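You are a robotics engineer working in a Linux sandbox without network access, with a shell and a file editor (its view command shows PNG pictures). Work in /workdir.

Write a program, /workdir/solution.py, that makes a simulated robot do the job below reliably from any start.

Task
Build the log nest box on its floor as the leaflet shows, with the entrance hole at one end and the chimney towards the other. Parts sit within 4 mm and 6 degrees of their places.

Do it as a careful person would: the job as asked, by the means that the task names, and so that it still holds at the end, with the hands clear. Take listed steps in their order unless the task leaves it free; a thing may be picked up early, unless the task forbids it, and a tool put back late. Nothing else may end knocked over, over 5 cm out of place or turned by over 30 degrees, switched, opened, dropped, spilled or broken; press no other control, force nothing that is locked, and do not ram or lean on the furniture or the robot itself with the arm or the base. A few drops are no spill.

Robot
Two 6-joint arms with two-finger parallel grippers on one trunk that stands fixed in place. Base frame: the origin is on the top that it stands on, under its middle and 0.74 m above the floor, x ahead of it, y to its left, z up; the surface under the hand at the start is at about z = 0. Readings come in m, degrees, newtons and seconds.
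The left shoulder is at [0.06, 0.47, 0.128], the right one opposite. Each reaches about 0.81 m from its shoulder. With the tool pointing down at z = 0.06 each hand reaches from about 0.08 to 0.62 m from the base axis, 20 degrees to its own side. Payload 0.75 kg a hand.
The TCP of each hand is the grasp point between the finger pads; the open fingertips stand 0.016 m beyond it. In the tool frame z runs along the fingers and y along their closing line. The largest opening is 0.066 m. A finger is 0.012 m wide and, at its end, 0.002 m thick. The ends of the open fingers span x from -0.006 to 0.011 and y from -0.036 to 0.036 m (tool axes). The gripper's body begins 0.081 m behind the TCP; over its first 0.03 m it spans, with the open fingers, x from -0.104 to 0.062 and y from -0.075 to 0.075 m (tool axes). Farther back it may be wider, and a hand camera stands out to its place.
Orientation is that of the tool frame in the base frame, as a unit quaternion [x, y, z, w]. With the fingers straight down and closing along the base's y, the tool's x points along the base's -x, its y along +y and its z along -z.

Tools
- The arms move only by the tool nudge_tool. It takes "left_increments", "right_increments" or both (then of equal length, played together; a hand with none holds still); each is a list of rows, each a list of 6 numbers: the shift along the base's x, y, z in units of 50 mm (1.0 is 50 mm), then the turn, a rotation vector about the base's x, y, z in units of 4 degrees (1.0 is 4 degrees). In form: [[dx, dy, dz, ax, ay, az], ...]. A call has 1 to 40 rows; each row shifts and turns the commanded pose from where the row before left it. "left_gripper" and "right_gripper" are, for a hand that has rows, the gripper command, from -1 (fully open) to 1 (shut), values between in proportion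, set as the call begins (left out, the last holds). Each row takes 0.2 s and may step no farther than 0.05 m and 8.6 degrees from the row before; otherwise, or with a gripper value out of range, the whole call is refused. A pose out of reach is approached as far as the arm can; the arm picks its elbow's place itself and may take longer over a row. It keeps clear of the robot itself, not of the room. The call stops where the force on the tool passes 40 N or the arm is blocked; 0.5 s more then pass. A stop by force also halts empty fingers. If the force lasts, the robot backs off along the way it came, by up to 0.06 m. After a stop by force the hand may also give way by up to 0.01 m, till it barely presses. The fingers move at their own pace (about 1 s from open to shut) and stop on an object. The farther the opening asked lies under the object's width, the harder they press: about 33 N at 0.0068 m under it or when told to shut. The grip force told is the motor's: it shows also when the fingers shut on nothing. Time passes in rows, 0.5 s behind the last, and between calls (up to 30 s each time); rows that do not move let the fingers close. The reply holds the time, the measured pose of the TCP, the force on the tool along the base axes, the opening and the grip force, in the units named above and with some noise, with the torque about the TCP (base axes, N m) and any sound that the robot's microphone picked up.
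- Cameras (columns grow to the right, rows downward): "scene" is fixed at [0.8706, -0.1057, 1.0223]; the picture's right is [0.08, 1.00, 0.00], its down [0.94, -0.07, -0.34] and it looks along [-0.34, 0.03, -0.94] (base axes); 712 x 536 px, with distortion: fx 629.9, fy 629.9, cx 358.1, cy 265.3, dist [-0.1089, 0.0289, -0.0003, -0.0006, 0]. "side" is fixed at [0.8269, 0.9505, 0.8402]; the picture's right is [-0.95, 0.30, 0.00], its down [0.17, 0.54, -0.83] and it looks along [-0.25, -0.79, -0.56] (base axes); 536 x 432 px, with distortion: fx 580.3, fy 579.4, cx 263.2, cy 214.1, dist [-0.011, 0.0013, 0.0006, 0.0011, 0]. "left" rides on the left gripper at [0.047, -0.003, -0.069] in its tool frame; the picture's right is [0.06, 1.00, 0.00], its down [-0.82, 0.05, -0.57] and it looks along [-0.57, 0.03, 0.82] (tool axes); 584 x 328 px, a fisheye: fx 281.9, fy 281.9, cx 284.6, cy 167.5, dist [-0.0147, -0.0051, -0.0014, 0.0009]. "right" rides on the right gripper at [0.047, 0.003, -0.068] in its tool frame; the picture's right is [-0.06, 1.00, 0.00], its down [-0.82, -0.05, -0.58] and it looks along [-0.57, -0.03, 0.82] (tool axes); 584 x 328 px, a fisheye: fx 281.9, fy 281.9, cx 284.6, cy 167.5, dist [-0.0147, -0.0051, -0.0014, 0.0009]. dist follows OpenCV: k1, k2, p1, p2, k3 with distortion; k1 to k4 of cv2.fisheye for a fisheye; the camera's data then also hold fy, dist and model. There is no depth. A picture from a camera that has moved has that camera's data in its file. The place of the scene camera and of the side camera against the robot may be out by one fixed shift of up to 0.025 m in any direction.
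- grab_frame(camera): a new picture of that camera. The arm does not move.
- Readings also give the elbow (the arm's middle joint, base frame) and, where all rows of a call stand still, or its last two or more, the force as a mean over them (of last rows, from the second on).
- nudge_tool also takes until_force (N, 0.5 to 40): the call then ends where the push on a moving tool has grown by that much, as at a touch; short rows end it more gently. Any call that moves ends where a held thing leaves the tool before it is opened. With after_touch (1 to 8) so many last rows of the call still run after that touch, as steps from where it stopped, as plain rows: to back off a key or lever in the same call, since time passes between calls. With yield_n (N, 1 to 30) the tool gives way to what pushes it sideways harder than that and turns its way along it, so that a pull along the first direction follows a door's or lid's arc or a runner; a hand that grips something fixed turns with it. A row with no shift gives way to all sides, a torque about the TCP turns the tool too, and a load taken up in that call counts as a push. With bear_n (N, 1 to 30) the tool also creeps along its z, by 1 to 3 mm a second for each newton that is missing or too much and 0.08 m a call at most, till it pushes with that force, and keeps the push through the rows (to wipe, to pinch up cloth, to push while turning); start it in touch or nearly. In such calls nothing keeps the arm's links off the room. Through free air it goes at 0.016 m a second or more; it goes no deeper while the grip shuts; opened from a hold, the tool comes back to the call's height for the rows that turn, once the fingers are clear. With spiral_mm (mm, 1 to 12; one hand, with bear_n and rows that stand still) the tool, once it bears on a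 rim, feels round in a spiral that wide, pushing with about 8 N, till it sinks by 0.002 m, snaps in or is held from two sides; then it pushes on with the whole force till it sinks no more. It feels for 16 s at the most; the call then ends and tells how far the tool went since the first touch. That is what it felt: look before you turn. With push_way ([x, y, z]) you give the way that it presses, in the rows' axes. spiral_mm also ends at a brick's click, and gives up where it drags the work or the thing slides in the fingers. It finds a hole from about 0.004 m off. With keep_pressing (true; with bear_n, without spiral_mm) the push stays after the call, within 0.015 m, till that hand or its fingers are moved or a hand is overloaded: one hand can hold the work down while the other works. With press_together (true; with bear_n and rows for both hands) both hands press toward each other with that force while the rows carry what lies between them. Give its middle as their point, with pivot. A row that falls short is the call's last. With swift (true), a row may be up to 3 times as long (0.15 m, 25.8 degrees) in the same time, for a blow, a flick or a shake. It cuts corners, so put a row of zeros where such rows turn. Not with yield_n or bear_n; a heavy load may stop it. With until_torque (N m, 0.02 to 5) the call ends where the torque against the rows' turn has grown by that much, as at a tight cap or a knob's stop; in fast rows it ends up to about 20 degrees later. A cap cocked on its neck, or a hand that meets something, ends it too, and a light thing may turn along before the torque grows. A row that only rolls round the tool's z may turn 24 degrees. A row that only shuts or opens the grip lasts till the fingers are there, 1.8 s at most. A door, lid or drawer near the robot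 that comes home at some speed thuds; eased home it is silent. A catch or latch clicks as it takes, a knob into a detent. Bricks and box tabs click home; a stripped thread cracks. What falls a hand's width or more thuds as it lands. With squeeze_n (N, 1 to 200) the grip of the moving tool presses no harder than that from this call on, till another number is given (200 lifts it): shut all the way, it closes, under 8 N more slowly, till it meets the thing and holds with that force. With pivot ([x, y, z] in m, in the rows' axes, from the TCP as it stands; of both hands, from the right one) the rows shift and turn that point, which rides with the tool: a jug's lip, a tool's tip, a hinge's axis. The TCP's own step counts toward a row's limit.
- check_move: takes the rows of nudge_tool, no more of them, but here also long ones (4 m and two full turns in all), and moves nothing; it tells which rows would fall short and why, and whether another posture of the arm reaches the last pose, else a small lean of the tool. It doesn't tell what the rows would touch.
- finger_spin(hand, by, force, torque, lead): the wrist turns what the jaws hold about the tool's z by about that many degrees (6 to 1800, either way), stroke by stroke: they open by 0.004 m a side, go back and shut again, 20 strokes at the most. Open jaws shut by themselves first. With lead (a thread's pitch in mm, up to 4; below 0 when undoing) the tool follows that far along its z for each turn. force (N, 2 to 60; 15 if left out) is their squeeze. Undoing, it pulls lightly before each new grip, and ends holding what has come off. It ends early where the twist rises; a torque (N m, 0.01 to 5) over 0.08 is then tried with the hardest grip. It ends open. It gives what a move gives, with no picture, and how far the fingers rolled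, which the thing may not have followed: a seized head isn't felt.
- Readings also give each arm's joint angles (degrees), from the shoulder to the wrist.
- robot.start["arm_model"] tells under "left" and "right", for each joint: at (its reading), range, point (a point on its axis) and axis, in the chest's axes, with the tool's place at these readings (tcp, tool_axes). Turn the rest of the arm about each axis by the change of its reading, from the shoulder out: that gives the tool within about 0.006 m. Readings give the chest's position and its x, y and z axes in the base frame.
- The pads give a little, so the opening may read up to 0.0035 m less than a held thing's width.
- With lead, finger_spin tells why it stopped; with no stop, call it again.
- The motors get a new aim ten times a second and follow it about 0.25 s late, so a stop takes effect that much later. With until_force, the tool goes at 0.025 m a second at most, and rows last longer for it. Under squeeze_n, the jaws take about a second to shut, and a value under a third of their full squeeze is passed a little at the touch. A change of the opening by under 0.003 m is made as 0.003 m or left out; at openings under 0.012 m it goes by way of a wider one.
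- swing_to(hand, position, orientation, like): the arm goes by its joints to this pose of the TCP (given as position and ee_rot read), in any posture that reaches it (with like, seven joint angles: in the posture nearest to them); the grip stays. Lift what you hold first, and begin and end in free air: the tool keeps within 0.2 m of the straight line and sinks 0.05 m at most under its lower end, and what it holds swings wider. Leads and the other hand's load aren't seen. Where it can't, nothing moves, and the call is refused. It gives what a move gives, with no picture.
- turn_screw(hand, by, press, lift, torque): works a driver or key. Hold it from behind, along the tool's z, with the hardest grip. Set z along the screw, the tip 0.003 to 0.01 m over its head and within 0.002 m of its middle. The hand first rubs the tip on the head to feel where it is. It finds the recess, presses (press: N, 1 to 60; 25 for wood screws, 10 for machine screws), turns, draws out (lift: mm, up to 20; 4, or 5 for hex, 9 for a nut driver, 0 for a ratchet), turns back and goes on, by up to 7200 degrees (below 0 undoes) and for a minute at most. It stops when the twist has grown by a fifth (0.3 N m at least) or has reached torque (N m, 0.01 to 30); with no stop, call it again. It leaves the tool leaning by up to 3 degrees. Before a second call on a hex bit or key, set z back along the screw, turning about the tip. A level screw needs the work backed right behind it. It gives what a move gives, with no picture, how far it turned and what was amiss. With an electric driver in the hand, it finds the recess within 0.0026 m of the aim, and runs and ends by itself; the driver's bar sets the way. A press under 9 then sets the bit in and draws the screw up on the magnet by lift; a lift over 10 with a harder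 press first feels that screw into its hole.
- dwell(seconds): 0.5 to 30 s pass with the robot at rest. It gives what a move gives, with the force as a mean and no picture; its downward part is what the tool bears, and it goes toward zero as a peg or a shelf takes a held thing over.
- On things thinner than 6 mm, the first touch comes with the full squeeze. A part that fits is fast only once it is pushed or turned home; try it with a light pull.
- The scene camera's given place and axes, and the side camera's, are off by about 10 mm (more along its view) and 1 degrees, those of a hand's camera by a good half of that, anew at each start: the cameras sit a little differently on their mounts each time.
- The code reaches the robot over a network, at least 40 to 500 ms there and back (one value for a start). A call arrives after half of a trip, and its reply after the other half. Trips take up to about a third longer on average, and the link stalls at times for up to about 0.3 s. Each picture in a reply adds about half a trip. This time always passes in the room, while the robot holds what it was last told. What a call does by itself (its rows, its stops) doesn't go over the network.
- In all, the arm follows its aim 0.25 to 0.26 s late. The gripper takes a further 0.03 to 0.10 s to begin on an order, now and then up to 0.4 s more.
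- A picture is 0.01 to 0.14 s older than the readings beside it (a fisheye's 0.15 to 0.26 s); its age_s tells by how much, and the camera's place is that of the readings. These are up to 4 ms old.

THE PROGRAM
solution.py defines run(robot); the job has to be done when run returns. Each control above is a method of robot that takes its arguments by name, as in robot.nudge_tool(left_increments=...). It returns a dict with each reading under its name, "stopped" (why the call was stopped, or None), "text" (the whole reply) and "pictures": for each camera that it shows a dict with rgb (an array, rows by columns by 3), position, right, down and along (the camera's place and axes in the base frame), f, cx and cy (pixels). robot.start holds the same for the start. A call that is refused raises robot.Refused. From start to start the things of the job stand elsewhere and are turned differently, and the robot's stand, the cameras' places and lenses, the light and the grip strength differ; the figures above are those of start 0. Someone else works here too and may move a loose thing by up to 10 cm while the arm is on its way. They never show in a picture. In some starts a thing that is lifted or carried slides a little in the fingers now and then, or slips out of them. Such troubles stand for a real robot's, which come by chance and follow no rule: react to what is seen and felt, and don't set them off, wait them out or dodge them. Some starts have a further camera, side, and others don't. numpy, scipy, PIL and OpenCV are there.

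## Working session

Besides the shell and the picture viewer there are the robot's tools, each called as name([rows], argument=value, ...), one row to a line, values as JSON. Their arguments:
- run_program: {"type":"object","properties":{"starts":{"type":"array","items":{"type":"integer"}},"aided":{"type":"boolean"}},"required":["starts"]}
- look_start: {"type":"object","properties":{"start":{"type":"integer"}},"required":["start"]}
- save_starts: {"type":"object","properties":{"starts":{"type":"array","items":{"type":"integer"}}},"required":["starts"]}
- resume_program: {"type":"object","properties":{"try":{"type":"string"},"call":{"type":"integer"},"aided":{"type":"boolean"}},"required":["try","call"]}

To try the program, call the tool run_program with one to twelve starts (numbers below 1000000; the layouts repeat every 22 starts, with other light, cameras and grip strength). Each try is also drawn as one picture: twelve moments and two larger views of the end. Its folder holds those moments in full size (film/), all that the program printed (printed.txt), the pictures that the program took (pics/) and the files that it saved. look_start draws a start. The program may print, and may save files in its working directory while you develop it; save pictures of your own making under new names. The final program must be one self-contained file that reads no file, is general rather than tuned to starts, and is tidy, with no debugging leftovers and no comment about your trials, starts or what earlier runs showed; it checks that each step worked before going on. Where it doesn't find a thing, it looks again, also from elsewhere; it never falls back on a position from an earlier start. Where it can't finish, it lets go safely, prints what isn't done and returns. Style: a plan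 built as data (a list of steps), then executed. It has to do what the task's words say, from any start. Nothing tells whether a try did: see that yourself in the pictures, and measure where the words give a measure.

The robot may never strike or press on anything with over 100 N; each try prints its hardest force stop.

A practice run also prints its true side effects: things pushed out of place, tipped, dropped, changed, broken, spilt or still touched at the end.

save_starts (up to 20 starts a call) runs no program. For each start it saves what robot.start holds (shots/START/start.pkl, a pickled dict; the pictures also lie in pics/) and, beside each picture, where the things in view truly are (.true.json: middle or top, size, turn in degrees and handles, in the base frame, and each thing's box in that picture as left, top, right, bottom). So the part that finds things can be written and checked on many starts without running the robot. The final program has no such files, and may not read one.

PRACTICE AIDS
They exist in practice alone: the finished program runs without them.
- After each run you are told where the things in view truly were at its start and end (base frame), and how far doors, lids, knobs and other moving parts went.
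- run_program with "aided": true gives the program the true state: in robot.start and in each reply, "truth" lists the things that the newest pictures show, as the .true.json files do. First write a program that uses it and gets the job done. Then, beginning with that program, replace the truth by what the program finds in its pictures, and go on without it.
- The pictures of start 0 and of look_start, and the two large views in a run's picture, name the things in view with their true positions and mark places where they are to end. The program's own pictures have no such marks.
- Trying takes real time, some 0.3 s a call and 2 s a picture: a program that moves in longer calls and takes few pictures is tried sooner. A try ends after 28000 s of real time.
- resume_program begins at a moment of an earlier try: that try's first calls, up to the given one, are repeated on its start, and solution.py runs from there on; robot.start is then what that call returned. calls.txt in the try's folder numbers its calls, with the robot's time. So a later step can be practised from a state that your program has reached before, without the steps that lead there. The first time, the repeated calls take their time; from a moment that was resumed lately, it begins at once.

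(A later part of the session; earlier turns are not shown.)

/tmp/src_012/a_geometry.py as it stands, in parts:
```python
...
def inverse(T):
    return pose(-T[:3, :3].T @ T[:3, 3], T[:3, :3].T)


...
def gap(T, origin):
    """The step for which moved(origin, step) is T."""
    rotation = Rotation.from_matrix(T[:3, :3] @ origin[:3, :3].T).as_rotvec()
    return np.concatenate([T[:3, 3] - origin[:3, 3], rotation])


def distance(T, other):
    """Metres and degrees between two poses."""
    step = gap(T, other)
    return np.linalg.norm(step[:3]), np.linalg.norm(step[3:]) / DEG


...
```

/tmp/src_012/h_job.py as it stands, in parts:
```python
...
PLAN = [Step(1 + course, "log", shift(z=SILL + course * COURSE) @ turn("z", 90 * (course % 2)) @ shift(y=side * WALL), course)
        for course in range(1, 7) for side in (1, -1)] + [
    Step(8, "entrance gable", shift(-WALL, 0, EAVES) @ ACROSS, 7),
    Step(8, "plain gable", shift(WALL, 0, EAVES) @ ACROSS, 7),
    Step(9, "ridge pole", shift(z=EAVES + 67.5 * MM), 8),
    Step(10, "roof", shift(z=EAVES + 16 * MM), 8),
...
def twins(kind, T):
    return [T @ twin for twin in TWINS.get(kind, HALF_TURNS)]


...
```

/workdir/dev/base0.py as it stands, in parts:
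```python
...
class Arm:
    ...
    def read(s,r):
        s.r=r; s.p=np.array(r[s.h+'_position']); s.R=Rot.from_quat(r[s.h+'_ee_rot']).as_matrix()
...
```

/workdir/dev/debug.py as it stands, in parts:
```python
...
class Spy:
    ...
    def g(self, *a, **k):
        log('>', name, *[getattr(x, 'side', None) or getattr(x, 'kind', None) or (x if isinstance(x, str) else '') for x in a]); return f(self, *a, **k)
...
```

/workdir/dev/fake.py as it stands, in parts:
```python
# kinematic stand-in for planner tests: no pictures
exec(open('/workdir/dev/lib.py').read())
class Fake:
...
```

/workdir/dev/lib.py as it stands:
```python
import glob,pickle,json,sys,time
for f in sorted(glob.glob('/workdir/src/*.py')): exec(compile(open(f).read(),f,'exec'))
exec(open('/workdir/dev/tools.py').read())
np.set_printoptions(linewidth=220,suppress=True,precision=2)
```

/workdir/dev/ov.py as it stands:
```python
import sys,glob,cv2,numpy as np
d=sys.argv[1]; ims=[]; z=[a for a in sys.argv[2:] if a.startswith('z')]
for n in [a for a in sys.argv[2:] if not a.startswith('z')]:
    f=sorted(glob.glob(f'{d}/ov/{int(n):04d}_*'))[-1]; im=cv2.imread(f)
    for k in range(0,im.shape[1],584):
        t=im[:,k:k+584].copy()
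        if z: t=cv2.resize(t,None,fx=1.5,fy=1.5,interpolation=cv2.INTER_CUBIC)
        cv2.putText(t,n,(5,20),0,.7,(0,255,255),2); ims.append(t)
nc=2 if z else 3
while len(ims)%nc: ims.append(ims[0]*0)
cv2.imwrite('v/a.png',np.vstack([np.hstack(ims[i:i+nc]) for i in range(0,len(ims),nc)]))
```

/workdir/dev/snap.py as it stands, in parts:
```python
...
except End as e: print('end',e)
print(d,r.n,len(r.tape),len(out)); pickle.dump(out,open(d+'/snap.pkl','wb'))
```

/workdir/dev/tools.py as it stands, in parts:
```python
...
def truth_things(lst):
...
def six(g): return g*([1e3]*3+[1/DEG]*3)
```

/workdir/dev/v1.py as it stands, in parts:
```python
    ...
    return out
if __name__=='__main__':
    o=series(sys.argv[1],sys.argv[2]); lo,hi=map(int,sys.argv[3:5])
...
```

```bash
cd /workdir; cat > dev/w2.py <<'E'
exec(open('/workdir/dev/lib.py').read())
def errs(s,Ts):
    tr=truth_things(s['truth']); kinds=[p[0] for p in s['pre']]; fi=kinds.index('floor'); F=Ts[fi]; tf=[t for t in tr if t.kind=='floor']
    if not tf: return {}
    TF=min(twins('floor',tf[0].T),key=lambda T:distance(T,F)[1]); out={}
    for i,(k,T) in enumerate(zip(kinds,Ts)):
        c=[t for t in tr if t.kind==k]
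        if not c or k=='floor': continue
        rel=inverse(F)@T; t=min(c,key=lambda t:np.linalg.norm((inverse(TF)@t.T-rel)[:3,3])); e=(rel-inverse(TF)@t.T)[:3,3]
        if np.abs(rel[:2,3]).max()<.08 and np.linalg.norm(e)<.012: out[i]=(e*1e3,rel[:3,3]*1e3,abs(rel[0,0])>.7)
    return out
if __name__=='__main__':
  for d in sys.argv[1:]:
    for s in pickle.load(open(d+'/snap.pkl','rb')):
        E=errs(s,s['post']); L=[i for i,p in enumerate(s['pre']) if p[4]]
        if L and L[0] in E:
            top=sorted((i for i in E if i!=L[0]),key=lambda i:-E[i][1][2])[:2]
            print(s['n'],s['pre'][L[0]][0][:5],s['pre'][L[0]][4][0],len(s['arms']),'X' if E[L[0]][2] else 'Y','z%.0f'%E[L[0]][1][2],np.round(E[L[0]][0],1),'top',*[np.round(E[i][0],1) for i in top])
E
python3 dev/w2.py runs/012_start0 | awk 'NR%2==0' | head -60
```

```text
40 log l 2 Y z190 [-0.3 -0.3 -0.6] top
49 log r 1 Y z192 [ 0.1 -1.  -0. ] top
56 log r 2 Y z42 [-0.  -0.9  0.6] top
74 log r 1 Y z80 [ 0.2 -0.4  0.7] top
81 log r 2 Y z44 [ 0.3 -0.2  0.6] top
103 log r 2 Y z68 [ 0.1 -0.8  1. ] top [ 0.5 -0.2 -0.2]
109 log r 2 Y z32 [-0.3 -2.9  2.5] top [ 0.4 -0.1 -0.8]
130 log r 2 X z57 [-0.5 -0.2  0.1] top [-0.  -0.9  0.4] [ 0.3 -0.5 -0.2]
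168 log l 2 X z81 [ 1.4 -0.5 -0.8] top [ 0.6  0.6 -0.2] [0.  0.2 0.1]
174 log l 2 X z46 [0.8 0.2 0.5] top [0.6 0.8 0. ] [ 0.1  0.2 -0.2]
180 log l 2 X z47 [ 1.2 -0.7  0.4] top [0.8 0.4 0.1] [0.1 0.  0.1]
186 log l 2 X z57 [ 1.1 -0.4 -0. ] top [ 0.7  0.6 -0.1] [ 0.2  0.2 -0.1]
192 log l 2 X z60 [ 1.6 -0.4  0.2] top [ 0.7  0.6 -0. ] [ 0.1  0.  -0. ]
198 log l 2 X z47 [ 1.6 -0.5  1.3] top [ 0.6  0.3 -0.1] [ 0.  -0.  -0.1]
204 log l 2 X z55 [ 1.  -0.5  0.1] top [ 0.9 -1.  -0.1] [ 0.  -0.3  0. ]
226 log r 2 Y z91 [ 1.2 -0.4  0.5] top [ 0.4 -0.4  0. ] [ 0.9 -0.6 -0. ]
232 log r 2 Y z54 [ 0.1 -0.6  0.4] top [ 0.2 -0.6  0.2] [ 0.1 -0.4  0.1]
253 log r 2 Y z68 [ 0.1 -0.6  0. ] top [ 0.6 -0.2  0.8] [ 0.2 -0.5  0.1]
275 log r 2 X z105 [ 0.1 -0.5  0.2] top [-0.2 -0.2  0.6] [0.8 0.  0.3]
281 log r 2 X z66 [0.9 0.4 0.2] top [-0.5  0.1  0.4] [0.9 1.  0.2]
318 log l 2 X z80 [0.3 0.1 0.6] top [ 0.6  0.8 -0.3] [-0.5  1.  -0.1]
340 log r 2 Y z114 [0.4 1.  0.6] top [ 0.6 -0.3 -0.3] [ 0.  -0.2 -0.5]
346 log r 2 Y z78 [0.4 0.8 0.2] top [ 0.   0.4 -0.4] [ 0.1  0.7 -0.6]
366 log r 2 Y z91 [ 0.7  0.6 -0.6] top [ 0.4  0.5 -0. ] [ 0.6 -0.5  0.1]
387 log r 2 X z127 [ 1.5 -0.1  0.1] top [ 1.3 -0.1  0.2] [ 0.6 -0.3 -0.5]
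393 log r 2 X z90 [ 2.5 -0.3  0.2] top [1.5 0.2 0.3] [ 0.5 -0.1 -0.5]
431 log l 2 X z106 [ 1.4  0.3 -0.5] top [ 1.5 -0.  -0.2] [ 0.9  0.2 -0.1]
453 entra l 2 Y z124 [-0.1  0.5  0.4] top [ 1.2 -0.5 -0.5] [ 0.9  0.4 -0.7]
459 entra l 2 Y z91 [0.5 0.  0.7] top [ 1.2 -0.2 -0.2] [ 0.7  0.7 -1. ]
481 plain r 2 Y z103 [-0.  -0.4  3.3] top [1.8 0.2 0.3] [ 1.7  0.3 -0.2]
510 ridge l 2 Y z236 [1.7 0.2 3.7] top [ 1.5  0.4 -0.3] [0.8 0.2 0.2]
522 ridge r 2 X z197 [-0.4  0.6  0.9] top [ 1.2  0.6 -0.7] [1.2 0.7 0.3]
528 ridge r 2 X z167 [-0.6  1.   0.6] top [1.  0.7 0.6] [ 0.5  0.3 -0.6]
534 ridge r 2 X z177 [-0.2  0.7  0.6] top [ 1.  -0.5  1.1] [ 1.3  0.5 -0.4]
540 ridge r 2 X z167 [-1.8  0.4  1.8] top [ 0.9 -0.9  1.4] [ 1.1  0.7 -0.3]
546 ridge r 2 X z178 [-0.3 -0.2  0.6] top [ 0.8 -0.9  1.7] [ 0.8  0.7 -0.1]
552 ridge r 2 X z166 [-1.6 -0.3  0.5] top [ 0.7 -1.   1.9] [0.6 0.7 0.2]
558 ridge r 2 X z179 [-0.9 -0.2  0.6] top [ 0.7 -1.   0.9] [ 0.6 -0.2  0.3]
564 ridge r 2 X z180 [-0.8 -0.7  0.1] top [ 0.8 -0.9  1.9] [ 0.5 -0.3  0.4]
570 ridge r 2 X z189 [-1.4 -1.4  0.8] top [ 0.7 -1.   1.8] [ 0.3 -0.4  0.3]
576 ridge r 2 X z160 [-0.6 -0.8  0.5] top [ 0.7 -0.9  1.6] [ 0.2 -0.5  0.2]
587 ridge r 2 X z178 [ 1.3 -0.1  0.2] top [ 1.1 -1.   0.5] [ 2.7  0.9 -0.8]
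```

```bash
cd /workdir; python3 - <<'E'
import json,collections
c=collections.Counter()
for n in range(0,22):
    for t in json.load(open(f'shots/{n}/pics/000_scene.true.json'))['things']:
        if t['tilt']==0: c[t['name'],tuple(t['size']),tuple(t['foot_top_z'])]+=1
for k,v in c.most_common(12): print(k,v)
import pickle,cv2,numpy as np
s=pickle.load(open('runs/012_start0/snap.pkl','rb'))
ims=[]
for n,side,box in (594,'left',(130,40,450,200)),(510,'right',(130,0,450,328)),(510,'left',(130,0,450,328)):
    x=[a for a in s if a['n']==n][0]; im=cv2.imread(x['arms'][side]['file'])[box[1]:box[3],box[0]:box[2]]; z=4 if n==594 else 2
    ims.append(cv2.resize(im[::-1,::-1],None,fx=z,fy=z,interpolation=cv2.INTER_CUBIC))
cv2.imwrite('v/a.png',np.vstack([ims[0],np.hstack(ims[1:])]))
E
```

```text
('notched log', (0.166, 0.022, 0.023), (0.012, 0.035)) 264
('nest box floor', (0.188, 0.188, 0.03), (0.012, 0.042)) 22
('entrance gable', (0.166, 0.022, 0.076), (0.012, 0.088)) 22
('ridge pole', (0.024, 0.156, 0.016), (0.012, 0.028)) 22
('plain gable', (0.166, 0.022, 0.076), (0.012, 0.088)) 19
('plain gable', (0.166, 0.022, 0.076), (0.0, 0.076)) 1
```

View /workdir/v/a.png

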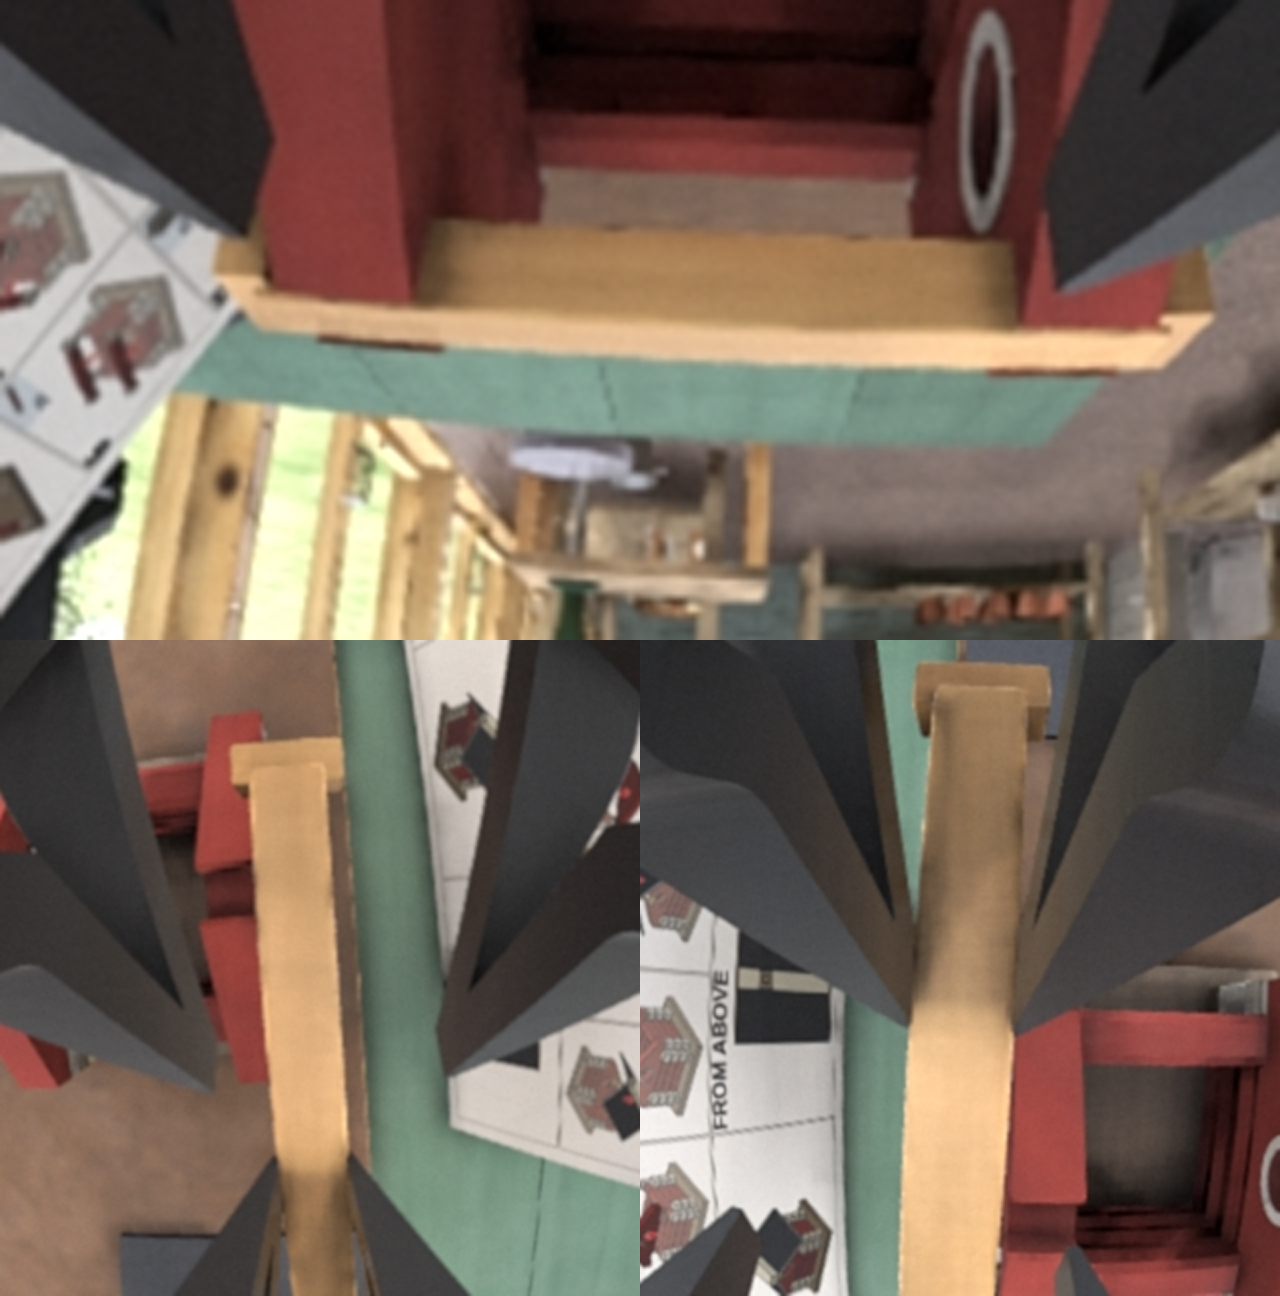

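```bash
cd /workdir; cat > dev/w3.py <<'E'
exec(open('/workdir/dev/lib.py').read())
for s in pickle.load(open(sys.argv[1]+'/snap.pkl','rb')):
    if s['n']<int(sys.argv[2]): continue
    k=[p[0] for p in s['pre']]; F=s['post'][k.index('floor')]; o=''
    for st in PLAN[-5:]:
        i=k.index(st.kind); rel=inverse(F)@s['post'][i]; g=six(min((gap(t,st.place) for t in twins(st.kind,rel)),key=lambda g:np.abs(g[3:]).sum()))
        if abs(g[:2]).max()<20: o+=' %s%s %s'%(st.kind[:2],'*' if s['pre'][i][4] else '',np.array2string(g if st.stage>9 else g[:2],precision=1))
    print(s['n'],''.join(a[0] for a in s['arms']),o)
E
python3 dev/w3.py runs/012_start0 600;  python3 dev/ov.py runs/012_start0 615 621 625 645 649 695
```

```text
602 l  en [-1.1  1.3] pl [-0.8  0.9] ri [0.7 1.5]
606 l  en [-1.2  1.3] pl [-0.8  0.9] ri [0.6 1.5]
611 lr  en [-1.2  1.3] pl [-1.1  0.7] ri [0.4 1.5] ro* [ 5.6  1.1 40.   3.5  1.3 -0.8]
614 lr  en [-1.2  1.2] pl [-1.3  0.6] ri [0.3 1.5] ro* [ 0.6  1.7 17.8  1.3  2.  -0.3]
618 lr  en [-1.2  1.3] pl [-1.5  0.6] ri [0.3 1.5] ro* [ 0.5  0.3 23.2  2.2  1.1 -0.2]
621 lr  en [-1.2  1.3] pl [-1.5  0.7] ri [0.3 1.5] ro* [-1.1  1.6  1.6 -0.1  0.9 -0.5]
625 lr  en [-1.2  1.3] pl [-1.6  0.7] ri [0.3 1.5] ro [-1.   4.  -0.4 -0.3  0.5 -1. ]
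629 r  en [-1.2  1.3] pl [-1.6  0.7] ri [0.3 1.5] ro [-2.2  2.2 -0.4  0.1  0.1 -1. ]
631 r  en [-1.2  1.3] pl [-1.6  0.7] ri [0.3 1.5] ro [-2.   1.9 -0.3 -0.   0.1 -1. ]
635 r  en [-1.2  1.3] pl [-1.6  0.7] ri [0.3 1.5] ro* [-0.9  2.5 50.9 -4.3  3.4 -0.7]
639 rl  en [-1.5  1.7] pl [-1.6  1.5] ri [0.3 1.8] ro* [ 2.2  1.5 42.3 -3.6  3.1 -0. ]
642 rl  en [-1.4  1.9] pl [-1.6  1.7] ri [0.3 1.9] ro* [ 0.9  0.5 18.9 -1.2  1.9 -0.3]
645 rl  en [-1.4  1.9] pl [-1.6  1.7] ri [0.3 1.9] ro* [ 0.8 -1.   0.1  0.4  0.5 -0.2]
649 rl  en [-1.4  1.9] pl [-1.6  1.6] ri [0.3 1.8] ro [ 1.1 -1.7 -0.2  0.1  0.2  0.1]
652 r  en [-1.4  1.9] pl [-1.6  1.6] ri [0.3 1.8] ro [ 0.8 -1.3 -0.4  0.1  0.1  0.1]
654 r  en [-1.4  1.9] pl [-1.6  1.6] ri [0.3 1.8] ro [ 0.4 -1.5 -0.6  0.2  0.3  0.1]
658 r  en [-1.4  1.9] pl [-1.6  1.6] ri [0.3 1.8] ro* [ 1.6  0.2 47.2 -3.6  3.2  0.1]
661 rl  en [-1.5  1.9] pl [-1.6  1.8] ri [0.3 1.9] ro* [ 0.   4.6 45.9 -3.9  3.3  0.3]
664 rl  en [-1.5  1.9] pl [-1.6  1.8] ri [0.3 1.9] ro* [ 0.   2.1 19.7 -2.   1.6 -0.3]
667 rl  en [-1.5  1.9] pl [-1.6  1.8] ri [0.3 1.9] ro* [ 0.1  0.8  0.8 -0.2  0.5 -0.3]
671 rl  en [-1.5  1.9] pl [-1.6  1.8] ri [0.3 1.8] ro [ 0.8 -1.4 -0.2  0.1  0.2 -0. ]
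675 l  en [-1.4  1.8] pl [-1.6  1.7] ri [0.3 1.7] ro [ 0.8 -1.5 -0.3  0.2  0.2 -0. ]
677 l  en [-1.5  1.8] pl [-1.6  1.6] ri [0.3 1.6] ro [ 0.8 -1.5 -0.4  0.2  0.2 -0. ]
681 l  en [-1.5  1.7] pl [-1.6  1.6] ri [0.3 1.6] ro [ 0.8 -1.6 -0.4  0.3  0.2 -0. ]
685 lr  en [-1.5  1.7] pl [-1.6  1.6] ri [0.3 1.6] ro [ 0.1  3.2 -0.   0.2 -0.1 -0.3] ch* [ 10.  -13.3  47.    2.6   3.1  -0.1]
688 lr  en [-1.5  1.7] pl [-1.6  1.6] ri [0.3 1.6] ro [ 0.2  3.5 -0.1  0.4  0.1 -0.5] ch* [ 3.9 -1.6 23.3  1.6  1.8 -0.5]
691 lr  en [-1.5  1.7] pl [-1.6  1.6] ri [0.3 1.6] ro [-0.3  3.2 -0.2  0.3  0.3 -0.5] ch* [-0.1  1.3 -0.3  0.5  0.9 -1.1]
695 lr  en [-1.5  1.7] pl [-1.6  1.6] ri [0.3 1.6] ro [-0.3  2.9  0.2  0.3  0.  -0.5] ch [-0.8  1.6  0.   0.5  0.7 -1.2]Traceback (most recent call last):
  File "/workdir/dev/ov.py", line 4, in <module>
    f=sorted(glob.glob(f'{d}/ov/{int(n):04d}_*'))[-1]; im=cv2.imread(f)
      ~~~~~~~~~~~~~~~~~~~~~~~~~~~~~~~~~~~~~~~~~~~^^^^
IndexError: list index out of range
```

```bash
cd /workdir && ls && wc -l src/*.py
```

```text
__pycache__
dev
pics
runs
shots
solution.py
src
start0
v
   94 src/a_geometry.py
  182 src/b_shapes.py
  264 src/c_views.py
  137 src/d_finding.py
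  257 src/e_arm.py
  342 src/f_bench.py
  222 src/g_routes.py
  350 src/h_job.py
 1848 total
```

```bash
cd /workdir && cat src/a_geometry.py src/b_shapes.py
```

```text
import collections
import copy
import itertools
from dataclasses import dataclass, replace

import cv2
import numpy as np
from scipy.linalg import block_diag, eigh
from scipy.spatial import ConvexHull
from scipy.spatial.transform import Rotation

MM = 0.001
DEG = np.pi / 180


# ---------------------------------------------------------------- rigid poses (4 x 4 matrices)

def pose(position=(0, 0, 0), rotation=None):
    T = np.eye(4)
    T[:3, 3] = position
    if rotation is not None:
        T[:3, :3] = rotation
    return T


def turn(axis, degrees):
    """The pose that turns about the x, y or z axis."""
    i, j = {"x": (1, 2), "y": (2, 0), "z": (0, 1)}[axis]
    c, s = np.cos(degrees * DEG), np.sin(degrees * DEG)
    T = np.eye(4)
    T[i, i], T[i, j], T[j, i], T[j, j] = c, -s, s, c
    return T


def shift(x=0.0, y=0.0, z=0.0):
    return pose((x, y, z))


def inverse(T):
    return pose(-T[:3, :3].T @ T[:3, 3], T[:3, :3].T)


def apply(T, points):
    return points @ T[:3, :3].T + T[:3, 3]


def unit(v):
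    return v / np.maximum(np.linalg.norm(v, axis=-1, keepdims=True), 1e-12)


def moved(T, step):
    """T after a shift and a turn about its own origin, both given in the base axes."""
    return pose(T[:3, 3] + step[:3], cv2.Rodrigues(np.array(step[3:], float))[0] @ T[:3, :3])


def gap(T, origin):
    """The step for which moved(origin, step) is T."""
    rotation = Rotation.from_matrix(T[:3, :3] @ origin[:3, :3].T).as_rotvec()
    return np.concatenate([T[:3, 3] - origin[:3, 3], rotation])


def distance(T, other):
    """Metres and degrees between two poses."""
    step = gap(T, other)
    return np.linalg.norm(step[:3]), np.linalg.norm(step[3:]) / DEG


def heading(T):
    return np.arctan2(T[1, 0], T[0, 0]) / DEG


def cross_matrix(v):
    return np.array([[0, -v[2], v[1]], [v[2], 0, -v[0]], [-v[1], v[0], 0]])


def spread(mm, degrees, axes=np.eye(3)):
    """The covariance of a pose with these standard deviations along and about the axes."""
    scale = block_diag(axes, axes) * np.concatenate([np.ones(3) * mm * MM, np.ones(3) * degrees * DEG])
    return scale @ scale.T


def carried(lever):
    """Turns a small step of a body about one point into its step about the point that lies a lever away."""
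    A = np.eye(6)
    A[:3, 3:] = -cross_matrix(lever)
    return A


def motions(centre, steps):
    """A stack of poses, one for each step about the centre."""
    stack = np.tile(np.eye(4), (len(steps), 1, 1))
    stack[:, :3, :3] = Rotation.from_rotvec(steps[:, 3:]).as_matrix()
    stack[:, :3, 3] = centre - stack[:, :3, :3] @ centre + steps[:, :3]
    return stack


# ---------------------------------------------------------------- what the things look like (mm)

RED, WHITE, PLANK, BOARD, PINE, SLATE, STONE, BLACK, FINGER, ANY, HIDDEN = range(11)

# For each colour: log(R/G) and log(B/G), their spreads, and the range of G.
TINTS = np.array([
    (0.76, -0.11, 0.16, 0.10, 15, 130), (0.04, -0.04, 0.06, 0.06, 120, 400),
    (0.16, -0.165, 0.04, 0.06, 80, 190), (0.24, -0.19, 0.05, 0.06, 35, 120),
    (0.18, -0.32, 0.07, 0.07, 130, 400), (0.02, 0.02, 0.05, 0.05, 25, 110),
    (0.08, -0.07, 0.045, 0.05, 100, 200), (0.12, -0.12, 0.15, 0.15, 0, 60),
    (0.03, -0.03, 0.10, 0.10, 12, 100), (0, 0, 9, 9, 0, 400), (0, 0, 9, 9, 0, 400)])
BOARD_RGB = np.array([104.0, 81.0, 66.3])


def block(x0, x1, y0, y1, z0, z1):
    return np.array(list(itertools.product((x0, x1), (y0, y1), (z0, z1))), float)


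def prism(outline, axis, *stations):
    """An outline, drawn in the two other axes, repeated at the stations along one axis."""
    return np.array([np.insert(np.array(corner, float), axis, at) for corner in outline for at in stations])


def octagon(half_width, half_height, chamfer):
    corners = (half_width, half_height - chamfer), (half_width - chamfer, half_height)
    return [(a * i, b * j) for a, b in corners for i in (-1, 1) for j in (-1, 1)]


def circle(u, v, radius):
    return [(u + radius * np.cos(a), v + radius * np.sin(a)) for a in np.arange(16) * np.pi / 8]


def mirrored(pieces, axis):
    return [(colour, corners * np.where(np.arange(3) == axis, -1, 1)) for colour, corners in pieces]


def paired(pieces, axis):
    return pieces + mirrored(pieces, axis)


class Shape:
    """A rigid body of coloured convex pieces, with points along its edges and over its skin."""

    def __init__(self, pieces):
        planes, samples, skin = [], [], []
        for _, corners in pieces:
            hull = ConvexHull(corners * MM)
            faces = hull.equations
            planes.append(faces[np.unique(np.round(faces * (1, 1, 1, 100), 4) + 0.0, axis=0, return_index=True)[1]])
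            for face, (triangle, neighbours) in enumerate(zip(hull.points[hull.simplices], hull.neighbors)):
                skin.append(self.cover(*triangle))
                for k, other in enumerate(neighbours):
                    if other > face and faces[face, :3] @ faces[other, :3] < 0.999:
                        samples.append(self.trace(*np.delete(triangle, k, 0), faces[face, :3], faces[other, :3]))
        most = max(map(len, planes))
        self.planes = np.array([np.vstack([p] + [p[:1]] * (most - len(p))) for p in planes])
        axes = np.vstack([np.eye(3), -np.eye(3)])
        self.bounds = np.hstack([self.planes, [np.column_stack([axes, -(corners * MM @ axes.T).max(0)]) for _, corners in pieces]])
        self.colours = np.array([colour for colour, _ in pieces])
        self.points, self.tangents, self.front, self.back, rest = np.hsplit(np.vstack(samples), 5)
        self.count, self.inset = rest[:, 0].astype(int), rest[:, 1]
        skin = np.vstack([corners * MM for _, corners in pieces] + skin)
        self.low, self.high = skin.min(0), skin.max(0)
        cell = np.median(self.high - self.low) / 8 + 2 * MM
        self.skin = skin[np.unique(np.round(skin / cell), axis=0, return_index=True)[1]]
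        self.corners = block(*np.column_stack([self.low, self.high]).ravel())

    @staticmethod
    def trace(a, b, front, back):
        length = np.linalg.norm(b - a)
        count = np.arange(max(1, int(length / MM)))
        share = (count + 0.5) / len(count)
        same = np.tile(np.concatenate([unit(b - a), front, back]), (len(count), 1))
        return np.column_stack([a + share[:, None] * (b - a), same, count + 1, np.minimum(share, 1 - share) * length, share])

    @staticmethod
    def cover(a, b, c):
        steps = np.linspace(0, 1, min(40, 2 + int(max(np.linalg.norm(b - a), np.linalg.norm(c - a)) / (4 * MM))))
        u, v = (w.ravel() for w in np.meshgrid(steps, steps))
        return (a + u[:, None] * (b - a) + v[:, None] * (c - a))[u + v < 1.001]

    def cast(self, origin, rays):
        """The rays that come near the body, how far each goes to hit it, and the colour there."""
        with np.errstate(divide="ignore", invalid="ignore"):
            a, b = (self.low - origin) / rays, (self.high - origin) / rays
            near = np.flatnonzero(np.maximum(np.minimum(a, b).max(1), 0) <= np.maximum(a, b).min(1))
            slope = (rays[near] @ self.planes[..., :3].reshape(-1, 3).T).reshape(len(near), *self.planes.shape[:2])
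            way = -(self.planes[..., :3] @ origin + self.planes[..., 3]) / slope
        enter, leave = np.where(slope <= 0, way, -np.inf).max(2), np.where(slope > 0, way, np.inf).min(2)
        enter = np.where((enter < leave) & (enter > 0), enter, np.inf)
        return near, enter.min(1), self.colours[enter.argmin(1)]

    def clearance(self, points, most):
        """How near the points come to the body (below zero: inside it)."""
        points = points[((points > self.low - most) & (points < self.high + most)).all(1)]
        beyond = points @ self.bounds[..., :3].reshape(-1, 3).T + self.bounds[..., 3].ravel()
        return beyond.reshape(len(points), *self.bounds.shape[:2]).max(2).min(initial=most)


def make_shapes():
    section, end = octagon(10.8, 10.7, 2.9), octagon(10.1, 10.0, 2.5)
    log = [(RED, np.vstack([prism(section, 0, -43, 43), prism(end, 0, -44, 44)]))] + paired([
        (RED, block(43, 68, -10.8, 10.8, -6.3, 6.3)),
        (WHITE, np.vstack([prism(section, 0, 68, 82.3), prism(end, 0, 83)]))], 0)
    sills = paired([(colour, corners + (0, 56, 18)) for colour, corners in log], 1)
    gable = [(RED, block(-44, 44, -10.8, 10.8, 0, 5.5)), (RED, block(-9.2, 9.2, -10.8, 10.8, 5.5, 59.5))] + paired([
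        (RED, prism([(9.2, 5.5), (83, 5.5), (83, 23.7), (9.2, 76.6)], 1, -10.8, 10.8)),
        (WHITE, block(68, 83, -10.8, 10.8, 0, 5.5))], 0)
    ring = [(WHITE, prism(circle(0, 33.4, 19.7), 1, -11.2, 11.2)), (ANY, prism(circle(0, 33.4, 13.5), 1, -11.3, 11.3))]
    finger = [(FINGER, np.array([(8.2, 0, 16), (-2.4, 0, 16), (18.3, 6, -52), (20.7, 32.7, -52), (-27, 6.8, -52), (-27, 24, -52)])),
              (HIDDEN, prism(circle(15, -51, 12.5), 1, 10, 28)), (HIDDEN, block(-24, 19, 8, 28, -80, -50))]
    return {kind: Shape(pieces) for kind, pieces in {
        "board": [(BOARD, block(-169, 169, -439, 439, 0, 12))],
        "leaflet": [(WHITE, prism([(-2, 3), (-167, 240), (-168, 239), (-3, 2.5)], 1, -215, 215)),
                    (HIDDEN, prism([(-16, 0), (-167, 215), (-190, 0)], 1, -195, 195))],
        "floor": [(PLANK, block(-93.4, 93.4, -93.4, 93.4, 0, 17.6))] + sills,
        "log": log,
        "plain gable": gable,
        "entrance gable": gable + ring,
        "ridge pole": [(PINE, block(-69, 69, -7.6, 7.6, -7.6, 7.6))] + paired([(PINE, block(69, 77.3, -11.3, 11.3, -7.6, 7.6))], 0),
        "roof": [(WHITE, block(-90, 90, -14, 14, 69.8, 93.3)), (PINE, block(35.1, 45.3, -5.1, 5.1, 93.3, 112.1))] + paired([
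            (SLATE, prism([(0, 66.8), (90.4, 0), (94.5, 5.5), (4.1, 72.3)], 0, -89.8, 89.8))], 1),
        "chimney": [(STONE, block(-12.7, 12.7, -12.7, 12.7, -18.3, 18.3)), (BLACK, block(-5.2, 5.2, -5.2, 5.2, -18.4, 18.4))],
        "finger": finger,
        "other finger": mirrored(finger, 1),
        "palm": [(HIDDEN, corners) for corners in (
            block(-26, 26, -77, 77, -105, -71), block(42, 64, -12, 12, -92, -72),
            block(-106, -58, -23, 23, -140, -92), prism(circle(0, 0, 36), 2, -235, -105))],
        "table": [(ANY, block(-200, 900, -1000, 1000, -50, 0))],
        "base": [(HIDDEN, prism(circle(0, 0, 105), 2, -128, -100)), (HIDDEN, prism(circle(0, 0, 75), 2, -100, 30))],
        "upper arm": [(HIDDEN, np.vstack([block(-22, 22, -25, 25, -20, 0), block(-80, 22, -25, 25, 285, 325)])),
                      (HIDDEN, block(-50, 25, -48, 48, 270, 330))],
        "forearm": [(HIDDEN, block(-22, 22, -28, 28, 0, 320)), (HIDDEN, block(-30, 30, -40, 40, 160, 320))],
    }.items()}


SHAPES = make_shapes()


@dataclass(eq=False)
class Thing:
    kind: str
    T: np.ndarray
    doubt: np.ndarray = None

    @property
    def shape(self):
        return SHAPES[self.kind]

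    @property
    def middle(self):
        return apply(self.T, (self.shape.low + self.shape.high) / 2)


def gripper(T, width):
    return [Thing("finger", T @ shift(y=width / 2)), Thing("other finger", T @ shift(y=-width / 2)), Thing("palm", T)]


def cast(things, origin, rays):
    """Depth, colour and number of the thing that each ray meets first. The table has the number -1."""
    with np.errstate(divide="ignore"):
        depth = np.where(rays[:, 2] < 0, -origin[2] / rays[:, 2], np.inf)
    colour, owner = np.full(len(rays), ANY), np.full(len(rays), -1)
    for number, thing in enumerate(things):
        R = thing.T[:3, :3]
        near, way, tint = thing.shape.cast((origin - thing.T[:3, 3]) @ R, rays @ R)
        first = way < depth[near]
        depth[near[first]], colour[near[first]], owner[near[first]] = way[first], tint[first], number
    return depth, colour, owner


def clearance(these, those, most=40 * MM):
    """How near these things come to those, up to the most that matters. Below zero they overlap."""
    boxes = [[apply(thing.T, thing.shape.corners) for thing in group] for group in (these, those)]
    for (a, box), (b, other) in itertools.product(zip(these, boxes[0]), zip(those, boxes[1])):
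        if most > 0 and (box.max(0) + most > other.min(0)).all() and (other.max(0) + most > box.min(0)).all():
            T = inverse(b.T) @ a.T
            most = b.shape.clearance(apply(T, a.shape.skin), most)
            most = a.shape.clearance(apply(inverse(T), b.shape.skin), most)
    return most
```

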